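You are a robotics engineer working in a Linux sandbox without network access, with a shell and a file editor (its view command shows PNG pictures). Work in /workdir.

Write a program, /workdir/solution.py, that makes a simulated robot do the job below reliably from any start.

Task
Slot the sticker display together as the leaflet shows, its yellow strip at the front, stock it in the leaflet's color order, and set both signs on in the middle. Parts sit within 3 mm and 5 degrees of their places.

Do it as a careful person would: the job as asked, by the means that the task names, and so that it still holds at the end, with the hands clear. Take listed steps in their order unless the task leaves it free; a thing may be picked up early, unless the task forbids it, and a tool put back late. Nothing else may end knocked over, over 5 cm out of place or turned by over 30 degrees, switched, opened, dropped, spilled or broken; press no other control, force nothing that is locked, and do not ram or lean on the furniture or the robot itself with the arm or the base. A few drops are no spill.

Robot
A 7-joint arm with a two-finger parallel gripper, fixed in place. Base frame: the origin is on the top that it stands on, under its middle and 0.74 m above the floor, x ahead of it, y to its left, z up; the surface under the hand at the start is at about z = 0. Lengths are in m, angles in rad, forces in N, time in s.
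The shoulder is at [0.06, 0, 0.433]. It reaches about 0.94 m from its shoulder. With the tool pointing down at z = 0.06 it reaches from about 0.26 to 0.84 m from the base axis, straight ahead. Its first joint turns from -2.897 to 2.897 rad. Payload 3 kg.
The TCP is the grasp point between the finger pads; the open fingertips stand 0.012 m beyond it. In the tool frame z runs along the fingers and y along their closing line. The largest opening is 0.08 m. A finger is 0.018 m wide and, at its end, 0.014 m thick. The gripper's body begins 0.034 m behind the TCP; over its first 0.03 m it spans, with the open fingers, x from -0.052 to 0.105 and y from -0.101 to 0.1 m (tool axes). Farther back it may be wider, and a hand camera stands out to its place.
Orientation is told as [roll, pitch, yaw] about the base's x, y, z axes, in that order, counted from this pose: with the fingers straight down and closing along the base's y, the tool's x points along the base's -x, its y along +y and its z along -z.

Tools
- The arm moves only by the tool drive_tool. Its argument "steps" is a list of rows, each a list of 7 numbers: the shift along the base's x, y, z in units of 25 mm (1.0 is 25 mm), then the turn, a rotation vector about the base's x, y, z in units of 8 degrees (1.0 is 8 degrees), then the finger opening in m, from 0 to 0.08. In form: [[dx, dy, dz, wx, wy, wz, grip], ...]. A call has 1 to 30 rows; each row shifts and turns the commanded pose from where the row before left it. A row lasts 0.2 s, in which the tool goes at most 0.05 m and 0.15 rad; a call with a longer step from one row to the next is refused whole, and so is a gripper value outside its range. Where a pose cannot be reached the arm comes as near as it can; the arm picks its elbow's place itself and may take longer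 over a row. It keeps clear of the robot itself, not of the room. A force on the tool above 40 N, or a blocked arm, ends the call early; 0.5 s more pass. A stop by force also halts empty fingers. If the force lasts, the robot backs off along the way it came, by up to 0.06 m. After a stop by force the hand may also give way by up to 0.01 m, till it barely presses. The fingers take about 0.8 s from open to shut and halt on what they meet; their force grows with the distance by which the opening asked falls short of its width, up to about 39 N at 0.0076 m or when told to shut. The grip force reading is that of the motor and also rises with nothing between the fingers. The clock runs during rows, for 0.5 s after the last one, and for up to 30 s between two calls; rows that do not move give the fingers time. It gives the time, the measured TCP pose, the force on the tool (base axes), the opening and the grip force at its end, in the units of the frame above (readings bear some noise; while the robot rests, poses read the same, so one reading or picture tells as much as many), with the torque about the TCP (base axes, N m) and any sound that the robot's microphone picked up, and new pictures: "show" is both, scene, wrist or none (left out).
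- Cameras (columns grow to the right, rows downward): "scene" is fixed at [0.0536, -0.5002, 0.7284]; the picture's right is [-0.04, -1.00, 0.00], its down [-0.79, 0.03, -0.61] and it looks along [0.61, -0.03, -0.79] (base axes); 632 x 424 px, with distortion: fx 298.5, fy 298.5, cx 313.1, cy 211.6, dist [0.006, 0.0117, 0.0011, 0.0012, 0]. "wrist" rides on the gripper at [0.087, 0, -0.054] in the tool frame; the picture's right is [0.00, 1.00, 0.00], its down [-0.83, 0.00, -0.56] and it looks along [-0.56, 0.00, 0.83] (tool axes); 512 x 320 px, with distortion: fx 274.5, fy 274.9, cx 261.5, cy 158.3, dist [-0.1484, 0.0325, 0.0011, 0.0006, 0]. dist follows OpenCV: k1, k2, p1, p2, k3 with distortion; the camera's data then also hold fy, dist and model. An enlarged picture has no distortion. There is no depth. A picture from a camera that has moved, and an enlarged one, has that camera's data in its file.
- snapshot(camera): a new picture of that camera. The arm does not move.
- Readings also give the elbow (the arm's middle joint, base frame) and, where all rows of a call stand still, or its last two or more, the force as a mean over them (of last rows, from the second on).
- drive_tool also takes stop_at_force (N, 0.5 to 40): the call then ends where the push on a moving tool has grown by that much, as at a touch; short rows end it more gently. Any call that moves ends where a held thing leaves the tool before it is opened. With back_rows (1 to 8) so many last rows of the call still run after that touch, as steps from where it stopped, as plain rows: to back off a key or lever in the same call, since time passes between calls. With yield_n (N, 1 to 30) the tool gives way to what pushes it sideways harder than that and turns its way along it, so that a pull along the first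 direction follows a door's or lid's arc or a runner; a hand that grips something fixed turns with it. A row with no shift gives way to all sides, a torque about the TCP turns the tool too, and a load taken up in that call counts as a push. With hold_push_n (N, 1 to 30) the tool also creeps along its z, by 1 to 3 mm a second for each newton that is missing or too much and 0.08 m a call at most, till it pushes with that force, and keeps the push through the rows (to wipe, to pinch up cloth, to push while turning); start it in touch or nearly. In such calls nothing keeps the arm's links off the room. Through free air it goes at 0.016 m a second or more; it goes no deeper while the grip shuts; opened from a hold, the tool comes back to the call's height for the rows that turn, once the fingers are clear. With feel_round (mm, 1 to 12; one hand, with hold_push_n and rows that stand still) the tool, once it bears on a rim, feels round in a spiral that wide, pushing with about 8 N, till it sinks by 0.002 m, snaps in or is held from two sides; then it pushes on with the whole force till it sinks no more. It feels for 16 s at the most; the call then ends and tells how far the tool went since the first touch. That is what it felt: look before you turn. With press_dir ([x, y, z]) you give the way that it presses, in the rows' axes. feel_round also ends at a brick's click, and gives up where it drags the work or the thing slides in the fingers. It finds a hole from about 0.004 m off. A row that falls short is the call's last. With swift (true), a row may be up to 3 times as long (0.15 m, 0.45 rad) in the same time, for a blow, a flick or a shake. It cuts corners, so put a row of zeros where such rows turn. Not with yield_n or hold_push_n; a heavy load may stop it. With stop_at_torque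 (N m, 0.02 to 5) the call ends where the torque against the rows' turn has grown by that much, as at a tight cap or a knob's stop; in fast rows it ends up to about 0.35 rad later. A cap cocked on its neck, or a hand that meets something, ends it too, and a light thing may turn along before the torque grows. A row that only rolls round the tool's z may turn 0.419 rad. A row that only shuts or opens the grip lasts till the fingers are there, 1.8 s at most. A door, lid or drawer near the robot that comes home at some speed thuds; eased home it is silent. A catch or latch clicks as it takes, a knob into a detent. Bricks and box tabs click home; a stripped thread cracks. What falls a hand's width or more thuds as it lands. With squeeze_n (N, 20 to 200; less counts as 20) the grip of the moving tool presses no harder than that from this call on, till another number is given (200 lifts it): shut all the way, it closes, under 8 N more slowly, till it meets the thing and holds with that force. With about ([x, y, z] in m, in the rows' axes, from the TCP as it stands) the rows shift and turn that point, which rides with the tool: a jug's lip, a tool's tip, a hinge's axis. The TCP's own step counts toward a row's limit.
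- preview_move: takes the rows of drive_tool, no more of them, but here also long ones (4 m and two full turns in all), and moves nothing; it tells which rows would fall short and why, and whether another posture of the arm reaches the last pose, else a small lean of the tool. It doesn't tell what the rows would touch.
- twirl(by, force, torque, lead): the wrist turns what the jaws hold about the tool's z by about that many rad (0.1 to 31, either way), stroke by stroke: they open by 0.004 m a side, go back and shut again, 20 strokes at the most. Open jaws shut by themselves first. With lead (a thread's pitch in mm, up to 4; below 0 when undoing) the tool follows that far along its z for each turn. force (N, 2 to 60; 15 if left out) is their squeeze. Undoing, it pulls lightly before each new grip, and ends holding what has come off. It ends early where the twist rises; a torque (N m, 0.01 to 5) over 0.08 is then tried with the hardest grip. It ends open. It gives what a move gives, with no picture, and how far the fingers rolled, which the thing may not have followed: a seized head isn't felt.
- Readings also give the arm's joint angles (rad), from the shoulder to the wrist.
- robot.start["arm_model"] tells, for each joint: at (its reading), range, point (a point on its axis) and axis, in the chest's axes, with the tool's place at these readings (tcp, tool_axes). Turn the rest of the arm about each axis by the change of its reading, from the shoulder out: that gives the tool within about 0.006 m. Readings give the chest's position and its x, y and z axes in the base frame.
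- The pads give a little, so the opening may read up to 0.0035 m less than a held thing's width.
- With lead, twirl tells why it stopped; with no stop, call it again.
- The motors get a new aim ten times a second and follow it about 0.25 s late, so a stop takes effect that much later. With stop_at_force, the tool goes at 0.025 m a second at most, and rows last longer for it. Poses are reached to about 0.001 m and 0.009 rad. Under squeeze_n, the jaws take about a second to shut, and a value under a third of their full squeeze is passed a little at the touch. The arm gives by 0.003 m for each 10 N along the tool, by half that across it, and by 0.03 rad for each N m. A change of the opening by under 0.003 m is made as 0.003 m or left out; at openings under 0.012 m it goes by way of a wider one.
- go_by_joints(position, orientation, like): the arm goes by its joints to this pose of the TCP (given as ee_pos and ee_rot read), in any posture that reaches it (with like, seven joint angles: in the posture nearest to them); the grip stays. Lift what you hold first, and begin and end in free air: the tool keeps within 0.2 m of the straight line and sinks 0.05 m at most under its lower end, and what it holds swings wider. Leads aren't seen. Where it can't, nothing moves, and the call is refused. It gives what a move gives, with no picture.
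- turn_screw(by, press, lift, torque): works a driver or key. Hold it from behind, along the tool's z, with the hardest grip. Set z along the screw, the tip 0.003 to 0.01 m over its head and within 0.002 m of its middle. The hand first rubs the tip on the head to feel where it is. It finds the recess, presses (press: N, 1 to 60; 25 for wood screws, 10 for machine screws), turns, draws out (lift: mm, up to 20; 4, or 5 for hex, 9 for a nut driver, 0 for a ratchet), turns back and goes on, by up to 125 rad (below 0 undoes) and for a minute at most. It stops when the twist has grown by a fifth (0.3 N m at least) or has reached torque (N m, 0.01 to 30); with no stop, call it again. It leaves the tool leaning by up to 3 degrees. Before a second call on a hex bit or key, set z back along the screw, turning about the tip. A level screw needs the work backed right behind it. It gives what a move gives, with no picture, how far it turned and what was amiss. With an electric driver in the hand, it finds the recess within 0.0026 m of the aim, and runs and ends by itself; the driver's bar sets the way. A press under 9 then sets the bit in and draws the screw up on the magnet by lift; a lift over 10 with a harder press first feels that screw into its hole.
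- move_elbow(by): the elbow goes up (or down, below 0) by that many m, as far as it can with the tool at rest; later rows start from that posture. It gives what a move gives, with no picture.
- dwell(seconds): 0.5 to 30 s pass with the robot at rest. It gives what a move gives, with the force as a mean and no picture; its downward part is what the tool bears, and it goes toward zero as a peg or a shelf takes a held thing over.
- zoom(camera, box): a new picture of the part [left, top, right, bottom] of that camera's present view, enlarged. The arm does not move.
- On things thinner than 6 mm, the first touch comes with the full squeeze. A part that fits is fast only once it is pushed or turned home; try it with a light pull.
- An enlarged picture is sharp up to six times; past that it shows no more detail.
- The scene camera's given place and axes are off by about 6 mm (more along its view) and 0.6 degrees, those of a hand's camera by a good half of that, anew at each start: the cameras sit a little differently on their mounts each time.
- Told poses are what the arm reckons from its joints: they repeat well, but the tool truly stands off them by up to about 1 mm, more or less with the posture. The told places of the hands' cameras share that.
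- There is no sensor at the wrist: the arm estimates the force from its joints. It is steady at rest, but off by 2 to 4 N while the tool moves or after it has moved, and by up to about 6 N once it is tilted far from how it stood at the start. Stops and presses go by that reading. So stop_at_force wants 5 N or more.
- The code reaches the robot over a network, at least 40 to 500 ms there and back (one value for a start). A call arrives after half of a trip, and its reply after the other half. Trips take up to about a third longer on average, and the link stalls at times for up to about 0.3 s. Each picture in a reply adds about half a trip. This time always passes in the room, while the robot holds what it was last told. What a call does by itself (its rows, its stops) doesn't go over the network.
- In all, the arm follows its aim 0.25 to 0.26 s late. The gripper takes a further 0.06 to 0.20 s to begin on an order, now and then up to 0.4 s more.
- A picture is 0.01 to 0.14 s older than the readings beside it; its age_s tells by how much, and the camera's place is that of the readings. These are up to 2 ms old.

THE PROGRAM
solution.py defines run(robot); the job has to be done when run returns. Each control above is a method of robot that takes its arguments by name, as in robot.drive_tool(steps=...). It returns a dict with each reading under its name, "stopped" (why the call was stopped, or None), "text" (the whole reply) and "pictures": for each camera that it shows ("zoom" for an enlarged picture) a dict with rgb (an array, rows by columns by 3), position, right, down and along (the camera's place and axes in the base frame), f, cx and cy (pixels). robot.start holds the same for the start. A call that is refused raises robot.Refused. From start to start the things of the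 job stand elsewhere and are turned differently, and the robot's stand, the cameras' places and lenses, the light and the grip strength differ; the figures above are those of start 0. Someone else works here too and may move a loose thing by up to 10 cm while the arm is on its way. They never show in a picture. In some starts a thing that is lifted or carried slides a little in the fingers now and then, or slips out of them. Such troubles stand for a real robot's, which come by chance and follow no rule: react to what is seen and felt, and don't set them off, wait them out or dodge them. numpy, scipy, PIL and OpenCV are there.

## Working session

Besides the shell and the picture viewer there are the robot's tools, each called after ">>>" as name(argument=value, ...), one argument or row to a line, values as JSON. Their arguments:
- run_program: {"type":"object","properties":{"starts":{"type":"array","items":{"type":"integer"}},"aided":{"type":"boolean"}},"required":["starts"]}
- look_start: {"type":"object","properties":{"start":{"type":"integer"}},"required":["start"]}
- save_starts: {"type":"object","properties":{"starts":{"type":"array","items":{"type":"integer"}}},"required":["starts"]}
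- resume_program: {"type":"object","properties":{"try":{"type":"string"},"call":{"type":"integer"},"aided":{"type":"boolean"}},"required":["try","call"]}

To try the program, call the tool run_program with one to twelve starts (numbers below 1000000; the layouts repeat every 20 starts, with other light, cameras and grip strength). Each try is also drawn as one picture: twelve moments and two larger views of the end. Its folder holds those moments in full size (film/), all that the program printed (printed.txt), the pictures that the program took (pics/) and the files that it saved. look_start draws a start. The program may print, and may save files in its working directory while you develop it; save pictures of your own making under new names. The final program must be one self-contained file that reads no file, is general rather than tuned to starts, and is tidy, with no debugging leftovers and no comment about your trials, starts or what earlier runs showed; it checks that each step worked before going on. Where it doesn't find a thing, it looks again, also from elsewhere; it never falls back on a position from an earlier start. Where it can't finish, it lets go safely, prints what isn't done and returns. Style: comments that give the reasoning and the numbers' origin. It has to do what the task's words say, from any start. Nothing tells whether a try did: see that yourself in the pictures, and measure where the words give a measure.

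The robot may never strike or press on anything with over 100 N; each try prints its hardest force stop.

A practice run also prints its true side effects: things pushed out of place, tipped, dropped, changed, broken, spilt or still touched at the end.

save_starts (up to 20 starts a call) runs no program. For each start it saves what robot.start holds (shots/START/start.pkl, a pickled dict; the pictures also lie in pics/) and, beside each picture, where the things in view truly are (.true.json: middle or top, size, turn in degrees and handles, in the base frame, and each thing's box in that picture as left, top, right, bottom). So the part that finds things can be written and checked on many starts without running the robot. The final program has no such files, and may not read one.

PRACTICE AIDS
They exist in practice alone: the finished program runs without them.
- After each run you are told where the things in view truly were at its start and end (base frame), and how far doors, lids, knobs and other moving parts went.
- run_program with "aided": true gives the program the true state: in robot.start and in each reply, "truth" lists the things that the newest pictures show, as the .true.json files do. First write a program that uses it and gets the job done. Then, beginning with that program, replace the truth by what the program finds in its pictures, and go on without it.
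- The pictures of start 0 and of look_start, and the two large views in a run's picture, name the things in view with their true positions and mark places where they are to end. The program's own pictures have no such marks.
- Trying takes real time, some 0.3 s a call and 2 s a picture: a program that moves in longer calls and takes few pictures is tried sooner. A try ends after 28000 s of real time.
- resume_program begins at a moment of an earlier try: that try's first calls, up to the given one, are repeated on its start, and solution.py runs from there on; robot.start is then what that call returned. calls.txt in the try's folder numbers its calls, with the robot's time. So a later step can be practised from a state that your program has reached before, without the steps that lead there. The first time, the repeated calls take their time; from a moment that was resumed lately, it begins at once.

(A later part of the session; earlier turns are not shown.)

```bash
cd /workdir && ls && wc -l src/*.py dev/*.py && cat dev/cfg.json
```

```text
__pycache__
build.sh
dev
pics
runs
shots
solution.py
src
start0
v
   260 src/10_geometry.py
   109 src/20_kit.py
   368 src/30_vision.py
   193 src/40_arm.py
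   140 src/45_parts.py
   351 src/50_bench.py
   438 src/60_job.py
    87 dev/dims.py
    35 dev/ex1.py
    27 dev/ex2.py
    27 dev/ex3.py
     6 dev/gains.py
   180 dev/geom_old.py
   131 dev/hooks.py
    48 dev/lib0.py
    12 dev/mont.py
    49 dev/off.py
    40 dev/replay.py
    32 dev/samples.py
    10 dev/slides.py
    34 dev/util.py
    12 dev/vis.py
  2589 total
{"real": 4500, "scene": 1}
```

```bash
cd /workdir && cat src/10_geometry.py src/20_kit.py
```

```text
import collections
import contextlib
import functools
import itertools

import cv2
import numpy as np
from scipy.ndimage import distance_transform_edt
from scipy.optimize import linear_sum_assignment
from scipy.spatial import ConvexHull
from scipy.spatial.transform import Rotation

MM = 0.001
DEG = np.pi / 180
EX, EY, EZ = np.eye(3)


# ----------------------------------------------------------------------------
# Frames: 4 x 4 matrices, metres
# ----------------------------------------------------------------------------

def frame(origin=(0, 0, 0), axes=None):
    T = np.eye(4)
    T[:3, 3] = origin
    if axes is not None:
        T[:3, :3] = axes
    return T


def shift(x=0.0, y=0.0, z=0.0):
    return frame((x, y, z))


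def turn(axis, angle):
    return frame(axes=Rotation.from_rotvec(np.asarray(axis, float) * angle).as_matrix())


def twist(six):
    """The frame for a shift (three numbers) and a rotation vector (three more); or many at once."""
    six = np.array(six, float)
    T = np.zeros(six.shape[:-1] + (4, 4))
    T[..., :3, :3] = Rotation.from_rotvec(six[..., 3:].reshape(-1, 3)).as_matrix().reshape(T[..., :3, :3].shape)
    T[..., :3, 3], T[..., 3, 3] = six[..., :3], 1
    return T


def untwist(T):
    return np.r_[T[:3, 3], Rotation.from_matrix(T[:3, :3]).as_rotvec()]


def inverse(T):
    # Not by the transpose: with that, rounding errors would treble at each refit of a pose.
    return np.linalg.inv(T)


def apply(T, points):
    return np.asarray(points, float) @ T[:3, :3].T + T[:3, 3]


def unit(v):
    v = np.asarray(v, float)
    return v / np.maximum(np.linalg.norm(v, axis=-1, keepdims=True), 1e-12)


def heading(v):
    return np.arctan2(v[1], v[0])


def apart(A, B):
    """Distance and angle between two frames."""
    six = untwist(inverse(A) @ B)
    return np.linalg.norm(six[:3]), np.linalg.norm(six[3:])


def between(A, B, share):
    """The frame that share of the way from A to B, on a straight line and the short way round."""
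    spin = Rotation.from_matrix(B[:3, :3] @ A[:3, :3].T).as_rotvec()
    return frame(A[:3, 3] + share * (B[:3, 3] - A[:3, 3]),
                 Rotation.from_rotvec(share * spin).as_matrix() @ A[:3, :3])


def corners_of(low, high):
    return np.array(list(itertools.product(*zip(low, high))), float)


def distance_to_blocks(points, blocks):
    """From the nearest point to the nearest block (low and high corner); zero if one lies inside."""
    outside = np.maximum(0, np.maximum(blocks[:, None, 0] - points, points - blocks[:, None, 1]))
    return np.sqrt((outside ** 2).sum(2).min())


def scatter(count, dimensions):
    """Evenly spread points in the unit square or cube (an additive recurrence: no grid, no clumps)."""
    root = 2.0
    for _ in range(20):
        root = (1 + root) ** (1 / (dimensions + 1))
    return (0.5 + np.outer(np.arange(count), root ** -np.arange(1, dimensions + 1.0))) % 1


class Shape:
    """A rigid thing in its own frame, built in millimetres and kept in metres.

    It has four descriptions: points along its edges and coloured specks on its faces (both
    are matched with pictures), convex solids (they hide what is behind them) and points on
    its skin (for clearances).
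    """

    def __init__(self, colour, speck_area=4.0):
        self.colour = colour
        self.speck_area = speck_area
        self.edge_step = 0.4 * speck_area ** 0.5
        # One row per edge point: place, direction, the normals of the two faces that meet
        # there, and the way to the brighter side where that is known.
        self.edges = np.zeros((0, 5, 3))
        self.specks = np.zeros((0, 2, 3))     # place and normal
        self.paints = np.zeros(0, "U8")       # each speck's colour
        self.solids = []
        self.skin = np.zeros((0, 3))
        self.vertices = np.zeros((0, 3))

    def edge(self, a, b, normal, other, bright=(0, 0, 0)):
        count = max(1, int(np.linalg.norm(b - a) / self.edge_step))
        rows = np.empty((count, 5, 3))
        rows[:, 0] = (a + np.outer((np.arange(count) + 0.5) / count, b - a)) * MM
        rows[:, 1:] = [unit(b - a), normal, other, bright]
        self.edges = np.concatenate([self.edges, rows])

    @staticmethod
    def within(outline, normal, points):
        flat = np.delete(np.eye(3), np.argmax(abs(normal)), axis=1)
        polygon = (outline @ flat).astype(np.float32)
        return np.array([cv2.pointPolygonTest(polygon, tuple(p), False) >= 0 for p in points @ flat], bool)

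    def face(self, outline, normal):
        outline = np.array(outline)
        u = unit(outline[1] - outline[0]) if len(outline) == 4 else np.eye(3)[np.argmin(abs(normal))]
        axes = np.array([u, np.cross(normal, u)])
        flat = (outline - outline[0]) @ axes.T
        size = np.ptp(flat, axis=0)
        points = outline[0] + (flat.min(0) + size * scatter(round(size.prod() / self.speck_area), 2)) @ axes
        points = points[self.within(outline, normal, points)]
        rows = np.stack([points * MM, np.tile(normal, (len(points), 1))], 1)
        self.specks = np.concatenate([self.specks, rows])
        self.paints = np.append(self.paints, [self.colour] * len(points))

    def solid(self, vertices):
        vertices, step = np.array(vertices, float), 2 * self.speck_area ** 0.5
        hull = ConvexHull(vertices)
        self.solids.append(np.unique(np.round(hull.equations, 6), axis=0) * [1, 1, 1, MM])
        self.vertices = np.concatenate([self.vertices, vertices * MM])
        points = [self.skin / MM, vertices]
        for triangle in vertices[hull.simplices]:
            a, b, c = min(itertools.permutations(triangle), key=lambda t: np.linalg.norm(t[2] - t[1]))
            for s in np.linspace(0, 1, int(np.linalg.norm(b - a) / step) + 2):
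                p, q = a + s * (b - a), a + s * (c - a)
                points.append(np.linspace(p, q, int(np.linalg.norm(q - p) / step) + 2))
        points = np.concatenate(points)
        _, first = np.unique(np.round(points / (0.7 * step)), axis=0, return_index=True)
        self.skin = np.concatenate([points[first], vertices]) * MM
        return self

    def prism(self, outline, low, high, axis):
        """Edges and faces of an anticlockwise outline drawn out along x (0), y (1) or z (2)."""
        u, v = np.delete(np.eye(3), axis, axis=0)
        w = np.eye(3)[axis]
        points = [a * u + b * v for a, b in outline]
        steps = [np.subtract(q, p) for p, q in zip(outline, outline[1:] + outline[:1])]
        normals = [unit(d[1] * u - d[0] * v) for d in steps]
        for i, p in enumerate(points):
            q = points[(i + 1) % len(points)]
            self.face([p + low * w, q + low * w, q + high * w, p + high * w], normals[i])
            self.edge(p + low * w, q + low * w, normals[i], -w)
            self.edge(p + high * w, q + high * w, normals[i], w)
            if normals[i] @ normals[i - 1] < 0.9:
                self.edge(p + low * w, p + high * w, normals[i], normals[i - 1])
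        self.face([p + low * w for p in points], -w)
        self.face([p + high * w for p in points], w)
        return self

    def block(self, low, high):
        (x0, y0, z0), (x1, y1, z1) = low, high
        return self.prism([(x0, y0), (x1, y0), (x1, y1), (x0, y1)], z0, z1, 2).solid(corners_of(low, high))

    def plate(self, lower, upper, thickness):
        """A sheet in the x-z plane between two profiles, both given from left to right."""
        self.prism(lower + upper[::-1], -thickness / 2, thickness / 2, 1)
        cuts = sorted({x for x, _ in lower + upper})
        for x0, x1 in zip(cuts, cuts[1:]):
            self.solid([(x, y, np.interp(x + nudge, *zip(*profile)))
                        for x, nudge in ((x0, 1e-6), (x1, -1e-6)) for profile in (lower, upper)
                        for y in (-thickness / 2, thickness / 2)])
        return self

    def mark(self, outline, normal, colour, brightness=0):
        """Print or a hole on a face. No colour: any will do. Its rim counts as an edge where the
        inside is known to be brighter (1) or darker (-1) than the outside."""
        outline = np.array(outline, float)
        on = np.nonzero((self.specks[:, 1] @ normal > 0.9)
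                        & (abs((self.specks[:, 0] / MM - outline[0]) @ normal) < 0.5))[0]
        self.paints[on[self.within(outline, normal, self.specks[on, 0] / MM)]] = colour
        for a, b in zip(outline, np.roll(outline, -1, axis=0)) if brightness else ():
            inward = np.cross(normal, unit(b - a))
            self.edge(a, b, normal, normal, brightness * inward * np.sign(inward @ (outline.mean(0) - a)))
        return self

    def colours(self):
        return [self.colour] + sorted(set(self.paints) - {self.colour, ""})

    def probes(self):
        return Probes(self)

    def corners(self):
        return corners_of(self.vertices.min(0), self.vertices.max(0))

    @property
    def size(self):
        return np.ptp(self.vertices, axis=0)

    @property
    def middle(self):
        return self.corners.mean(0)


class Probes:
    """Places at which a picture is asked about a shape: the specks, which should show their
    colour, and a halo 2 mm outside the edges, which should not where an edge is the outline."""

    def __init__(self, shape):
        specks, paints = shape.specks[shape.paints != ""], shape.paints[shape.paints != ""]
        halo = shape.edges[:, 0] + 2 * MM * unit(shape.edges[:, 2] + shape.edges[:, 3])
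        hull = ConvexHull(shape.vertices).equations
        outer = ((halo @ hull[:, :3].T + hull[:, 3]).max(1) > MM) & ~shape.edges[:, 4].any(1)
        self.place = np.r_[specks[:, 0], halo[outer]].astype(np.float32)
        self.normals = [np.r_[specks[:, 1], shape.edges[outer, k]].astype(np.float32) for k in (2, 3)]
        self.paint = np.r_[[shape.colours.index(paint) for paint in paints], [0] * outer.sum()]
        self.sign = np.r_[[1] * len(specks), [-1] * outer.sum()].astype(np.float32)
        # The halo counts as a band 3 mm wide.
        self.area = np.where(self.sign > 0, shape.speck_area, 3 * shape.edge_step).astype(np.float32) * MM ** 2

    def cover(self, eyes, pick=slice(None)):
        """The area that each probe stands for, as seen from each eye."""
        place = self.place[pick]
        first, second = (eyes @ n[pick].T - (place * n[pick]).sum(1) for n in self.normals)
        distance = np.sqrt((eyes ** 2).sum(1)[:, None] - 2 * eyes @ place.T + (place ** 2).sum(1))
        return self.area[pick] * np.where(self.sign[pick] > 0, np.maximum(first, 0) / distance, first * second < 0)


def oblong(centre, length, width, u=EX, v=EY):
    return [np.array(centre) + i * length / 2 * u + j * width / 2 * v
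            for i, j in ((-1, -1), (1, -1), (1, 1), (-1, 1))]


def circle(centre, radius, u=EX, v=EY, count=20):
    return [np.array(centre) + radius * (np.cos(a) * u + np.sin(a) * v)
            for a in np.arange(count) * 2 * np.pi / count]


# ----------------------------------------------------------------------------
# The kit. All sizes (mm) were measured in enlarged pictures of its parts.
# A part's frame sits under its middle, x along it, z up. The display's frame sits on the
# middle of the base's top, x to the right and y to the back as seen from the yellow strip.
# ----------------------------------------------------------------------------

# Brown is sought before orange: it may pass for orange, but not the other way round.
BOX_COLOURS = ("red", "brown", "orange", "yellow", "green", "teal", "blue", "purple", "pink")
MAT_HEIGHT = 9
BASE_HEIGHT = 18
SIDE_X = 74.55                                # the two slots
SLOT_DEPTH = 8
PEG_Y = (-2.5, 22.0)                          # low step, high step
PEG_HEIGHT = 9
RAIL_Y = (-36.75, -12.25, 12.25, 36.75)       # the sides' notches; the last takes the back panel
RISE = 24                                     # from one tier to the next
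BOX_PITCH = 47


def base_shape():
    shape = Shape("wood", 9.0).block((-100, -68, -BASE_HEIGHT), (100, 68, 0))
    for x in (-SIDE_X, SIDE_X):
        shape.mark(oblong((x, 0, 0), 7.3, 101.1), EZ, "", -1)
    shape.mark(oblong((0, -59.55, 0.4), 150.1, 10.9), EZ, "", -1)
    return shape.mark(oblong((0, -59.55, 0.4), 146.9, 7.8), EZ, "yellow", 1)


def step_shape(height):
    shape = Shape("wood").block((-70.75, -11.85, 0), (70.75, 11.85, height))
    for x in (-45, 45):
        shape.mark(circle((x, 0, 0), 3.5), -EZ, "", -1).mark(circle((x, 0, height), 3.5), EZ, "", -1)
    return shape


def side_shape():
    upper = []
    for tier, x in enumerate(RAIL_Y):
        top, floor = 30 + RISE * tier, 19 + RISE * tier if tier < 3 else 79
        upper += [(x - 8, top)] if tier else [(-50, top - 3), (-47, top)]
        upper += [(x - 4.4, top), (x - 2.9, top - 1.5), (x - 2.9, floor), (x + 2.9, floor), (x + 2.9, top - 1.5)]
    upper += [(x + 4.4, top), (47, top), (50, top - 3)]
    return Shape("mint").plate([(-50, 2), (-48, 0), (48, 0), (50, 2)], upper, 6)


def rail_shape(height):
    half = [(69.6, 0), (71.1, 1.5), (71.1, height / 2), (77.9, height / 2), (77.9, 1.5), (79.4, 0),
            (86.5, 0), (89.5, 3)]
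    upper = [(-89.5, height - 3), (-86.5, height), (86.5, height), (89.5, height - 3)]
    return Shape("white").plate([(-x, z) for x, z in half[::-1]] + half, upper, 5)


def holder_shape(length):
    """The two bars between which a side or a rail stands on the mat."""
    shape = Shape("wood").solid(corners_of((-length / 2, 3.4, 0), (length / 2, 10, 10)))
    return shape.solid(corners_of((-length / 2, -10, 0), (length / 2, -3.4, 10)))


def box_shape(colour):
    shape = Shape(colour).block((-23, -8.5, 0), (23, 8.5, 64))
    for normal in (EY, -EY):
        # The white ring lies nearer the top, so it tells which end is up.
        shape.mark(circle(8.5 * normal + 41 * EZ, 17.5, EX, EZ), normal, "white", 1)
        shape.mark(circle(8.5 * normal + 41 * EZ, 11.5, EX, EZ), normal, "")
        shape.mark(oblong(8.5 * normal + 12 * EZ, 38, 8, EX, EZ), normal, "")
    return shape


def sign_shape(colour, leg, width, height, picture):
    """A board 3 mm thick on a forked foot."""
    shape = Shape(colour, width / 36).block((-width / 2, -1.5, leg + 3), (width / 2, 1.5, height))
    shape.prism([(-4.1, 0), (-2.9, 0), (-2.9, leg), (2.9, leg), (2.9, 0), (4.1, 0), (4.1, leg + 3), (-4.1, leg + 3)],
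                -15, 15, 0)
    for y0, y1, z0 in ((-4.1, -2.9, 0), (2.9, 4.1, 0), (-2.9, 2.9, leg)):
        shape.solid(corners_of((-15, y0, z0), (15, y1, leg + 3)))
    for normal in (EY, -EY):
        shape.mark(oblong(1.5 * normal + picture[0] * EZ, *picture[1:], EX, EZ), normal, "")
    return shape


PLAN_MIDDLE = np.array([151, 0, 44.7])    # the leaflet's view from above: where it is, and its scale
PLAN_SCALE = 0.45


def leaflet_shape():
    """An A3 sheet, with twelve drawings in three rows; it is read from its -y side."""
    shape = Shape("white", 36.0).block((-210, 0, 0), (210, 3, 297))
    for x, z in itertools.product((-151, -50, 50, 151), (45, 131, 217)):
        shape.mark(oblong((x, 0, z), 70, 54, EX, EZ), -EY, "")
    shape.mark(oblong(PLAN_MIDDLE, 200 * PLAN_SCALE, 136 * PLAN_SCALE, EX, EZ), -EY, "wood", -1)
    return shape.mark(oblong(PLAN_MIDDLE, 179 * PLAN_SCALE, 84 * PLAN_SCALE, EX, EZ), -EY, "")


def mat_shape():
    return Shape("mat", 100.0).block((-380, -180, -1), (380, 180, 0))


def table_shape():
    """The wood round the mat, in the mat's frame."""
    shape = Shape("wood", 1e5)
    for side in (-1, 1):
        shape.solid(corners_of((side * 378, -2000, -2), (side * 2000, 2000, -1)))
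        shape.solid(corners_of((-2000, side * 178, -2), (2000, side * 2000, -1)))
    return shape


def pedestal_shape():
    """The robot's own slab and column, in the base frame."""
    shape = Shape("black", 25.0).solid(corners_of((-215, -135, 0), (150, 225, 103)))
    return shape.solid(corners_of((-110, -90, 103), (130, 90, 300)))
```

```bash
cd /workdir && cat src/30_vision.py
```

```text
# ----------------------------------------------------------------------------
# Seeing: colours give a thing's rough pose, its edges the exact one
# ----------------------------------------------------------------------------

# Each colour from deep shade to full light, as a camera of average gain shows it.
PALETTE = {
    "mat": ((26, 42, 61), (40, 57, 78), (62, 79, 103), (88, 108, 137)),
    "wood": ((47, 35, 6), (72, 57, 27), (121, 97, 61), (199, 163, 115)),
    "white": ((68, 66, 56), (89, 88, 78), (132, 130, 121), (205, 202, 190)),
    "mint": ((20, 48, 32), (38, 69, 55), (73, 102, 84), (122, 162, 142)),
    "amber": ((74, 52, 2), (115, 88, 8), (137, 105, 16), (180, 137, 30)),
    "red": ((46, 1, 1), (84, 5, 3), (127, 21, 14), (190, 43, 38)),
    "orange": ((79, 39, 1), (115, 59, 3), (165, 87, 13), (232, 123, 30)),
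    "yellow": ((84, 70, 1), (120, 100, 3), (165, 142, 16), (229, 192, 33)),
    "green": ((2, 42, 5), (6, 67, 17), (27, 99, 33), (57, 140, 66)),
    "teal": ((1, 44, 42), (2, 66, 66), (11, 100, 96), (28, 144, 138)),
    "blue": ((1, 16, 46), (2, 31, 74), (14, 54, 116), (43, 89, 170)),
    "purple": ((22, 2, 44), (43, 7, 68), (70, 30, 100), (110, 63, 151)),
    "pink": ((76, 23, 48), (106, 48, 74), (158, 88, 112), (233, 136, 169)),
    "brown": ((27, 9, 1), (46, 23, 3), (76, 40, 14), (108, 67, 39)),
}
LOOK_ALIKES = {"orange": "brown", "yellow": "amber", "amber": "yellow"}     # what may pass for each, in shade


def tint(rgb):
    """Two numbers for the hue and its strength, and the logarithm of the brightness."""
    r, g, b = np.moveaxis(np.asarray(rgb, np.float32) + 8, -1, 0)    # the offset calms grain in the dark
    total = r + g + b
    return np.stack([r - b, (2 * g - r - b) / 3 ** 0.5], -1) / total[..., None], np.log(total / 3)


def colour_misfit(rgb, colour, gain):
    """Squared distance from a colour of the palette, in units of its spread over light and shade."""
    hue, light = tint(rgb / gain)
    shades = np.concatenate([np.linspace(*pair, 4) for pair in itertools.pairwise(PALETTE[colour])])
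    hues, lights = tint(np.minimum(shades, 255 / gain))     # a bright camera cuts off the strongest channel
    expected = np.stack([np.interp(light, lights, h) for h in hues.T], -1)
    strength, way, miss = np.linalg.norm(expected, axis=-1), unit(expected), hue - expected
    grain = 0.9 / np.exp(light) / np.sqrt(gain.mean())
    along, across = (miss * way).sum(-1), miss[..., 0] * way[..., 1] - miss[..., 1] * way[..., 0]
    beyond = np.maximum(0, np.maximum(lights[0] - light, light - lights[-1]) - 0.12)
    return ((along / (0.02 + 0.1 * strength + grain)) ** 2 + (across / (0.008 + 0.035 * strength + grain)) ** 2
            + (beyond / 0.12) ** 2)


@functools.cache
def likeness_tables(gain):
    """How well each colour fits, beside the best one (0 to 1), for 64 levels of red, green and blue.
    The levels go by the square root, so they are finer in the dark."""
    rgb = (np.indices((64, 64, 64), np.float32).reshape(3, -1).T + 0.5) ** 2 / 16
    misfits = {colour: colour_misfit(rgb, colour, np.float32(gain)) for colour in PALETTE}
    best = np.minimum(np.min(list(misfits.values()), axis=0), 12)
    return {colour: (1 / (1 + np.exp(np.minimum(misfit - best - 3, 30)))).astype(np.float32)
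            for colour, misfit in misfits.items()}


class Thing:
    def __init__(self, name, shape, pose=None):
        self.name, self.shape, self.pose = name, shape, pose

    @property
    def middle(self):
        return apply(self.pose, self.shape.middle)

    def hit(self, eye, rays):
        """How far each ray from the eye goes till it enters the thing (infinity if it doesn't)."""
        eye, rays = apply(inverse(self.pose), eye), rays @ self.pose[:3, :3]

        def entry(planes, rays):
            # Shrunk a little, so that a solid does not hide its own edges.
            height, fall = planes[:, :3] @ eye + planes[:, 3] + 0.15 * MM, -planes[:, :3] @ rays.T + 1e-12
            cut = height[:, None] / fall
            first, last = np.where(fall > 0, cut, 0).max(0), np.where(fall < 0, cut, np.inf).min(0)
            return np.where(first < last, first, np.inf)

        low, high = self.shape.corners[[0, -1]]
        depth = entry(np.c_[np.r_[np.eye(3), -np.eye(3)], np.r_[-high, low]], rays)
        near = np.isfinite(depth)
        if near.any():
            depth[near] = np.min([entry(planes, rays[near]) for planes in self.shape.solids], axis=0)
        return depth


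class Camera:
    """What is learnt about a camera: how it sits off its told pose, and the gain of its red, green and blue."""

    def __init__(self):
        self.error = np.zeros(6)
        self.gain = np.ones(3)


class View:
    """An enlarged (so undistorted) picture."""

    def __init__(self, picture, camera, hand=None):
        self.camera, self.hand = camera, hand
        self.rgb = picture["rgb"].astype(np.float32)
        self.told = frame(picture["position"], Rotation.from_matrix(
            np.transpose([picture[key] for key in ("right", "down", "along")])).as_matrix())
        self.f, self.centre = picture["f"], np.array([picture["cx"], picture["cy"]])
        self.size = np.array(self.rgb.shape[1::-1])
        r, g, b = np.moveaxis((4 * np.sqrt(cv2.GaussianBlur(self.rgb, (0, 0), 0.6))).astype(np.int32), -1, 0)
        self.levels = (r * 64 + g) * 64 + b
        self.shadows = {}

    @property
    def pose(self):
        return self.told @ twist(self.camera.error)

    def likeness(self, colour):
        return likeness_tables(tuple(self.camera.gain))[colour][self.levels]

    def bluest(self):
        """The pixels of the largest blue patch. That is the mat, whatever the camera's gain."""
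        blue = -cv2.blur(tint(self.rgb)[0][..., 0], (5, 5))
        _, patches = cv2.connectedComponents((blue > max(0.01, 0.35 * np.quantile(blue, 0.98))).astype(np.uint8))
        return patches == 1 + np.bincount(patches.ravel(), minlength=2)[1:].argmax()

    def project(self, points):
        q = apply(inverse(self.pose), points)
        return q[..., :2] / np.maximum(q[..., 2:], 1e-3) * self.f + self.centre

    def shows(self, pixels, border=0):
        return ((pixels >= border) & (pixels <= self.size - 1 - border)).all(-1)

    def rays(self, pixels):
        return unit(np.c_[(pixels - self.centre) / self.f, np.ones(len(pixels))]) @ self.pose[:3, :3].T

    def on_level(self, pixels, z):
        """Where these pixels' rays come down to a height."""
        eye, rays = self.pose[:3, 3], self.rays(pixels)
        return eye + rays * ((z - eye[2]) / np.minimum(rays[:, 2], -1e-3))[:, None]

    def shadow(self, thing):
        """The distance to a thing at every other pixel, kept for as long as it stays put."""
        relative = inverse(self.pose) @ thing.pose
        if thing not in self.shadows or not np.array_equal(self.shadows[thing][0], relative):
            depth = np.full(self.size[::-1] // 2, np.inf, np.float32)
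            outline = self.project(apply(thing.pose, thing.shape.corners)) / 2
            if apply(relative, thing.shape.corners)[:, 2].min() < 0:    # it reaches behind the camera
                outline = np.array([(0, 0), self.size])
            x0, y0, x1, y1 = np.clip([outline.min(0), outline.max(0) + 1], 0, self.size // 2).astype(int).ravel()
            y, x = np.mgrid[y0:y1, x0:x1].reshape(2, -1)
            depth[y, x] = thing.hit(self.pose[:3, 3], self.rays(2 * np.c_[x, y] + 0.5))
            self.shadows[thing] = relative, depth
        return self.shadows[thing][1]


class Evidence:
    """What one view says for and against a shape at any pose, given the things known already."""

    def __init__(self, view, shape, others):
        self.view, self.shape = view, shape
        depth = np.full(view.size[::-1] // 2, 9.0, np.float32)
        taken = np.zeros(depth.shape, np.uint8)
        for other in others + ([view.hand] if view.hand else []):
            depth = np.minimum(depth, view.shadow(other))
            if {shape.colour, LOOK_ALIKES.get(shape.colour)} & set(other.shape.colours):
                taken |= np.isfinite(view.shadow(other))
        size, spread = tuple(view.size), np.ones((3, 3), np.uint8)
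        self.depth = cv2.resize(cv2.erode(depth, spread), size, interpolation=cv2.INTER_NEAREST)
        taken = cv2.resize(cv2.dilate(taken, spread), size, interpolation=cv2.INTER_NEAREST) > 0
        self.votes = np.array([2 * view.likeness(colour) - 1 for colour in shape.colours])
        # Colour that a known thing accounts for speaks neither for this one nor against it.
        self.votes[0][taken] = np.minimum(self.votes[0][taken], 0)

    def weigh(self, poses, count=160):
        """For each pose, in m^2: the votes' sum, the area that is seen, the area that faces the camera,
        and the area that is seen but says nothing."""
        view, probes = self.view, self.shape.probes
        relative = (inverse(view.pose) @ poses).astype(np.float32)
        eyes = -np.einsum("nij,ni->nj", relative[:, :3, :3], relative[:, :3, 3])
        # A few probes stand in for all, drawn by how much of the picture they take up.
        share = np.cumsum(probes.cover(eyes[::1 + len(eyes) // 8]).mean(0) + 0.02 * probes.area)
        pick = np.searchsorted(share, (np.arange(count) + 0.5) / count * share[-1])
        area = probes.cover(eyes, pick) * (share[-1] / count / np.diff(share, prepend=0)[pick])
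        x, y, z = (relative[:, :3, :3] @ probes.place[pick].T + relative[:, :3, 3:]).transpose(1, 0, 2)
        z = np.maximum(z, 1e-3)
        u, v = x / z * view.f + view.centre[0] + 0.5, y / z * view.f + view.centre[1] + 0.5
        shown = (u >= 0) & (u < view.size[0]) & (v >= 0) & (v < view.size[1])
        pixel = (v * shown).astype(np.int32) * view.size[0] + (u * shown).astype(np.int32)
        seen = area * (shown & (self.depth.take(pixel) > np.sqrt(x * x + y * y + z * z) - 3 * MM))
        votes = self.votes.take(pixel + probes.paint[pick] * self.depth.size) * probes.sign[pick]
        return np.array([(seen * votes).sum(1), seen.sum(1), area.sum(1), (seen * (votes == 0)).sum(1)])


def climb(evidence, poses, pivot, spread, rounds=12, tries=40):
    """Improves each pose by random steps, dropping the worst as it goes; returns the rest, best first.
    The spread is given along and about the pivot's axes."""
    rng = np.random.default_rng(0)
    for k in range(rounds):
        # Each step is of its own size and leaves some axes alone, or the weak axes would never settle.
        size = 0.88 ** k * 10 ** rng.uniform(-0.7, 0.2, (len(poses), tries, 1))
        steps = rng.normal(size=(len(poses), tries, 6)) * spread * size * (rng.random((len(poses), tries, 6)) < 0.45)
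        steps[:, 0] = 0
        trials = (poses @ pivot)[:, None] @ twist(steps) @ inverse(pivot)
        votes = sum(e.weigh(trials.reshape(-1, 4, 4))[0] for e in evidence).reshape(len(poses), tries)
        order = np.argsort(-votes.max(1))[:max(1, len(poses) * 4 // 5)]
        poses = trials[order, votes.argmax(1)[order]]
    return poses


def edge_offsets(view, thing, others, reach):
    """Looks across the thing's visible edges for the picture's own. Returns the edge points (base frame),
    the pixels by which each would move per metre, and the offsets found (nan where there is no edge)."""
    C = view.pose
    points, ways = apply(thing.pose, thing.shape.edges[:, 0]), thing.shape.edges[:, 1:] @ thing.pose[:3, :3].T
    rays = unit(points - C[:3, 3])
    facing = -np.einsum("nkj,nj->nk", ways[:, 1:3], rays)
    keep = np.nonzero(view.shows(view.project(points), 4) & (facing.max(1) > 0.08)
                      & (abs((ways[:, 0] * rays).sum(1)) < 0.97))[0]
    for other in {thing, view.hand, *others} - {None}:
        keep = keep[other.hit(C[:3, 3], rays[keep]) > np.linalg.norm(points[keep] - C[:3, 3], axis=1)]
    if not len(keep):
        return np.zeros((0, 3)), np.zeros((0, 3)), np.zeros(0)
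    points, ways, facing = points[keep], ways[keep], facing[keep]

    q, pixels = apply(inverse(C), points), view.project(points)
    motion = (C[:3, :2].T - q[:, :2, None] / q[:, 2:, None] * C[:3, 2]) * (view.f / q[:, 2:, None])
    along = unit(np.einsum("nij,nj->ni", motion, ways[:, 0]))
    across = along[:, ::-1] * [-1, 1]
    across *= np.where(np.einsum("ni,nij,nj->n", across, motion, ways[:, 1] + ways[:, 2]) < 0, -1, 1)[:, None]
    slope = np.einsum("ni,nij->nj", across, motion)     # on the outline it points outward

    def profile(image, offsets, aside=0):
        spots = (pixels + aside * along)[:, None] + offsets[:, None] * across[:, None]
        return cv2.remap(image, spots.astype(np.float32), None, cv2.INTER_LINEAR, borderMode=cv2.BORDER_REPLICATE)

    offsets = np.arange(-reach - 1.5, reach + 1.6, 0.5)
    rgb = sum(profile(view.rgb, offsets, aside) for aside in (-2, -1, 0, 1, 2)) / (5 * view.camera.gain)
    change = rgb[:, 4:] + rgb[:, 3:-1] - rgb[:, 1:-3] - rgb[:, :-4]
    strength, offsets = np.linalg.norm(change, axis=2), offsets[3:-3]
    strength[(slope * ways[:, 3]).sum(1)[:, None] * change.sum(2) < 0] = 0
    before, peak, after = strength[:, :-2], strength[:, 1:-1], strength[:, 2:]
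    merit = (peak > before) * (peak >= after) * (peak > 14) * np.sqrt(peak) * np.exp(-(offsets / reach) ** 2)
    # On the outline, the thing's colour lies inside and seldom outside; a fold has it on both sides.
    own = view.likeness(thing.shape.colour)
    inside, outside = profile(own, offsets - 2), profile(own, offsets + 2)
    merit *= 0.2 + np.where((facing.min(1) < 0.08)[:, None], inside * (1 - 0.7 * outside), np.maximum(inside, outside))
    best = np.arange(len(points)), merit.argmax(1)
    found = offsets[best[1]] + 0.25 * (after - before)[best] / np.maximum(2 * peak - before - after, 1e-6)[best]
    return points, slope, np.where(merit[best] > 0, found, np.nan)


def fit(group, views, others, pivot, spread, reaches=(4, 3, 2, 2), loose_camera=None, fingers=False):
    """Moves a group of things as one, till their edges lie on those in the views.

    The spread says how far it may be off, along and about the axes of the pivot (a frame in the base
    frame). With loose_camera (a spread, too) the camera's error is fitted along. Returns the share
    of the edge points that lie on an edge, and that share among the edges across the axis where it is least:
    a long thing that is off lengthwise still has most of its edges right.
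    """
    camera = views[0].camera
    poses, error = [thing.pose for thing in group], camera.error
    scale = np.r_[spread, np.zeros(6) if loose_camera is None else loose_camera] + 1e-9
    state = np.zeros(12)
    for reach in reaches:
        here, rows, misses = pivot @ twist(state[:6] * scale[:6]), [], []
        for view in views:
            for thing in group + ([view.hand] if fingers else []):
                points, slope, offsets = edge_offsets(view, thing, [t for t in group + others if t is not thing], reach)
                rows.append(np.hstack([sign * part @ T[:3, :3] for sign, T in ((thing in group, here), (-1, view.pose))
                                       for part in (slope, np.cross(points - T[:3, 3], slope))]) * scale)
                misses.append(offsets)
        J, miss = np.concatenate(rows), np.concatenate(misses)
        across, found = unit(J[:, :3] / scale[:3]) ** 2, np.isfinite(miss)
        J, miss = J[found], miss[found]
        step = np.zeros(12)
        for _ in range(6):
            # Neighbouring points err together, so each counts as if it were off by 2 pixels.
            weight = 0.25 / (1 + ((miss - J @ step) / max(0.4, reach / 5)) ** 2)
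            stiffness = J.T @ (J * weight[:, None]) + np.eye(12)
            step = np.linalg.solve(stiffness, J.T @ (weight * miss) - state)
        state += step
        found[found] = abs(miss - J @ step) < 0.8
        move = pivot @ twist(state[:6] * scale[:6]) @ inverse(pivot)
        for thing, pose in zip(group, poses):
            thing.pose = move @ pose
        if loose_camera is not None:
            camera.error = error + state[6:] * scale[6:]
    return found.sum() / max(len(found), 20), (found @ across / np.maximum(across.sum(0), 1)).min()


def agreement(thing, views, others):
    """How well the colours bear out a thing's pose (-1 to 1), and how many times over it is seen.
    Where it stands before something of its own colour, that counts half."""
    sums = np.array([Evidence(view, thing.shape, others).weigh(thing.pose[None], 400)[:, 0] for view in views])
    return (sums[:, 0] + 0.5 * sums[:, 3]).sum() / max(sums[:, 1].sum(), 1e-9), (sums[:, 1] / sums[:, 2]).sum()


Trial = collections.namedtuple("Trial", "score merit pose")


def refine(thing, views, others, pivot, near, far, hints=()):
    """Brings a pose up to date, and returns its merit (agreement plus share of edges). The pivot is in the
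    thing's frame. The pose should be right within the near spread. If the pictures leave a doubt, the hints (other
    poses) are tried, and colour leads the way over the far spread; but one view says little about depth, so
    such a find has to be clearly better."""
    def tried(pose, spread, handicap):
        thing.pose = pose
        share, weakest = fit([thing], views, others, pose @ pivot, spread, (6, 4, 3, 2) if handicap else (5, 3, 2, 2))
        merit = agreement(thing, views, others)[0] + share
        return Trial(merit + weakest - handicap if merit > 1.1 or not handicap else 0, merit, thing.pose)

    before = thing.pose
    trials = [tried(before, near, 0)]
    if trials[0].score < 2.3:
        evidence = [Evidence(view, thing.shape, others) for view in views]
        starts = [*hints, climb(evidence, before[None], pivot, np.array(far), 16)[0]]
        trials += [tried(pose, np.maximum(near, 0.4 * np.array(far)), 0.45) for pose in starts]
    _, merit, thing.pose = max(trials, key=lambda trial: trial.score)
    return merit


def guesses(evidence, stance, floor, slack, count):
    """Poses that lay some level edge of the shape along some bit of the outline of its colour."""
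    rng, shape = np.random.default_rng(0), evidence[0].shape
    places, ways = apply(stance, shape.edges[:, 0]), shape.edges[:, 1] @ stance[:3, :3].T
    level = np.nonzero((abs(ways[:, 2]) < 0.01) & ~shape.edges[:, 4].any(1))[0]
    outlines = []
    for e in evidence:
        patch = cv2.morphologyEx((e.votes[0] > 0.1).astype(np.uint8), cv2.MORPH_OPEN, np.ones((2, 2), np.uint8))
        lines = [c[:, 0] for c in cv2.findContours(patch, cv2.RETR_LIST, cv2.CHAIN_APPROX_NONE)[0] if len(c) > 24]
        chords = np.concatenate([np.c_[c, np.roll(c, 14, 0)] for c in lines] + [np.zeros((0, 4))]).reshape(-1, 2, 2)
        chords = chords[e.view.shows(chords, 2).all(1) & np.isfinite(floor(e.view.on_level(chords[:, 0], 0.03)))]
        outlines += [(e.view, chords)] if len(chords) else []
    poses = [np.zeros((0, 4, 4))]
    for view, chords in outlines:
        n = count // len(outlines)
        edge, chord = rng.choice(level, n), rng.choice(chords, n)
        underside = floor(view.on_level(chord[:, 0], 0.01 + places[edge, 2])) + rng.uniform(-slack, slack, n)
        a, b = (view.on_level(chord[:, k], np.nan_to_num(underside) + places[edge, 2]) for k in (0, 1))
        yaw = heading((b - a).T) - heading(ways[edge].T) + np.pi * rng.integers(2, size=n)
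        turned = twist(np.outer(yaw, [0, 0, 0, 0, 0, 1]))
        turned[:, :3, 3] = (a + b) / 2 - np.einsum("nij,nj->ni", turned[:, :3, :3], places[edge])
        poses.append(turned[abs(turned[:, 2, 3] - floor(turned[:, :3, 3])) <= slack] @ stance)
    return np.concatenate(poses)


def search(thing, views, others, stances, floor, slack=0.003, lean=0.0):
    """Looks for a thing that rests in one of these stances. floor(points) gives the height of its underside
    there, give or take the slack, and nan where it can't be. Returns (merit, pose) of the best find."""
    shape, finds = thing.shape, [(0.0, None)]
    evidence = [Evidence(view, shape, others) for view in views]
    for stance in stances if views else ():
        poses = guesses(evidence, stance, floor, slack, 3000)
        votes = sum(e.weigh(poses, 64)[0] for e in evidence) if len(poses) else np.zeros(0)
        order = np.argsort(-votes)
        poses = poses[order[votes[order] > 0.5 * votes.max(initial=0)]]
        x, y, _ = np.ptp(apply(stance, shape.corners), axis=0)
        spread = np.r_[0.003 + 0.05 * x, 0.003 + 0.05 * y, 0.001, lean, 0, 0.008 / max(x, y)]
        # Colour alone may favour a look-alike, so the three best places each get to show their edges.
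        for _ in range(3):
            if not len(poses) or max(merit for merit, _ in finds) > 1.5:
                break
            offsets = apply(stance @ inverse(poses[0]), poses[:, :3, :3] @ shape.middle + poses[:, :3, 3])
            here = (abs(offsets[:, :2]) < 0.015 + 0.25 * np.array([x, y])).all(1)
            watching = [e for e in evidence if e.weigh(poses[:1], 32)[1].any()]
            if watching:
                pose = climb(watching, poses[here][:10], inverse(stance), spread)[0]
                trial, showing = Thing(thing.name, shape, pose), [e.view for e in watching]
                share, _ = fit([trial], showing, others, pose @ inverse(stance), [0.003, 0.003, slack, lean + 0.004, 0.004, 0.05])
                sums = np.array([e.weigh(trial.pose[None], 400)[:, 0] for e in watching])
                lowest = apply(trial.pose, shape.corners)[:, 2].min()
                if (sums[:, 1] / sums[:, 2]).sum() > 0.4 and abs(lowest - floor(trial.middle)) < 2.3 * slack:
                    finds.append((sums[:, 0].sum() / sums[:, 1].sum() + share, trial.pose))
            poses = poses[~here]
    return max(finds, key=lambda find: find[0])
```

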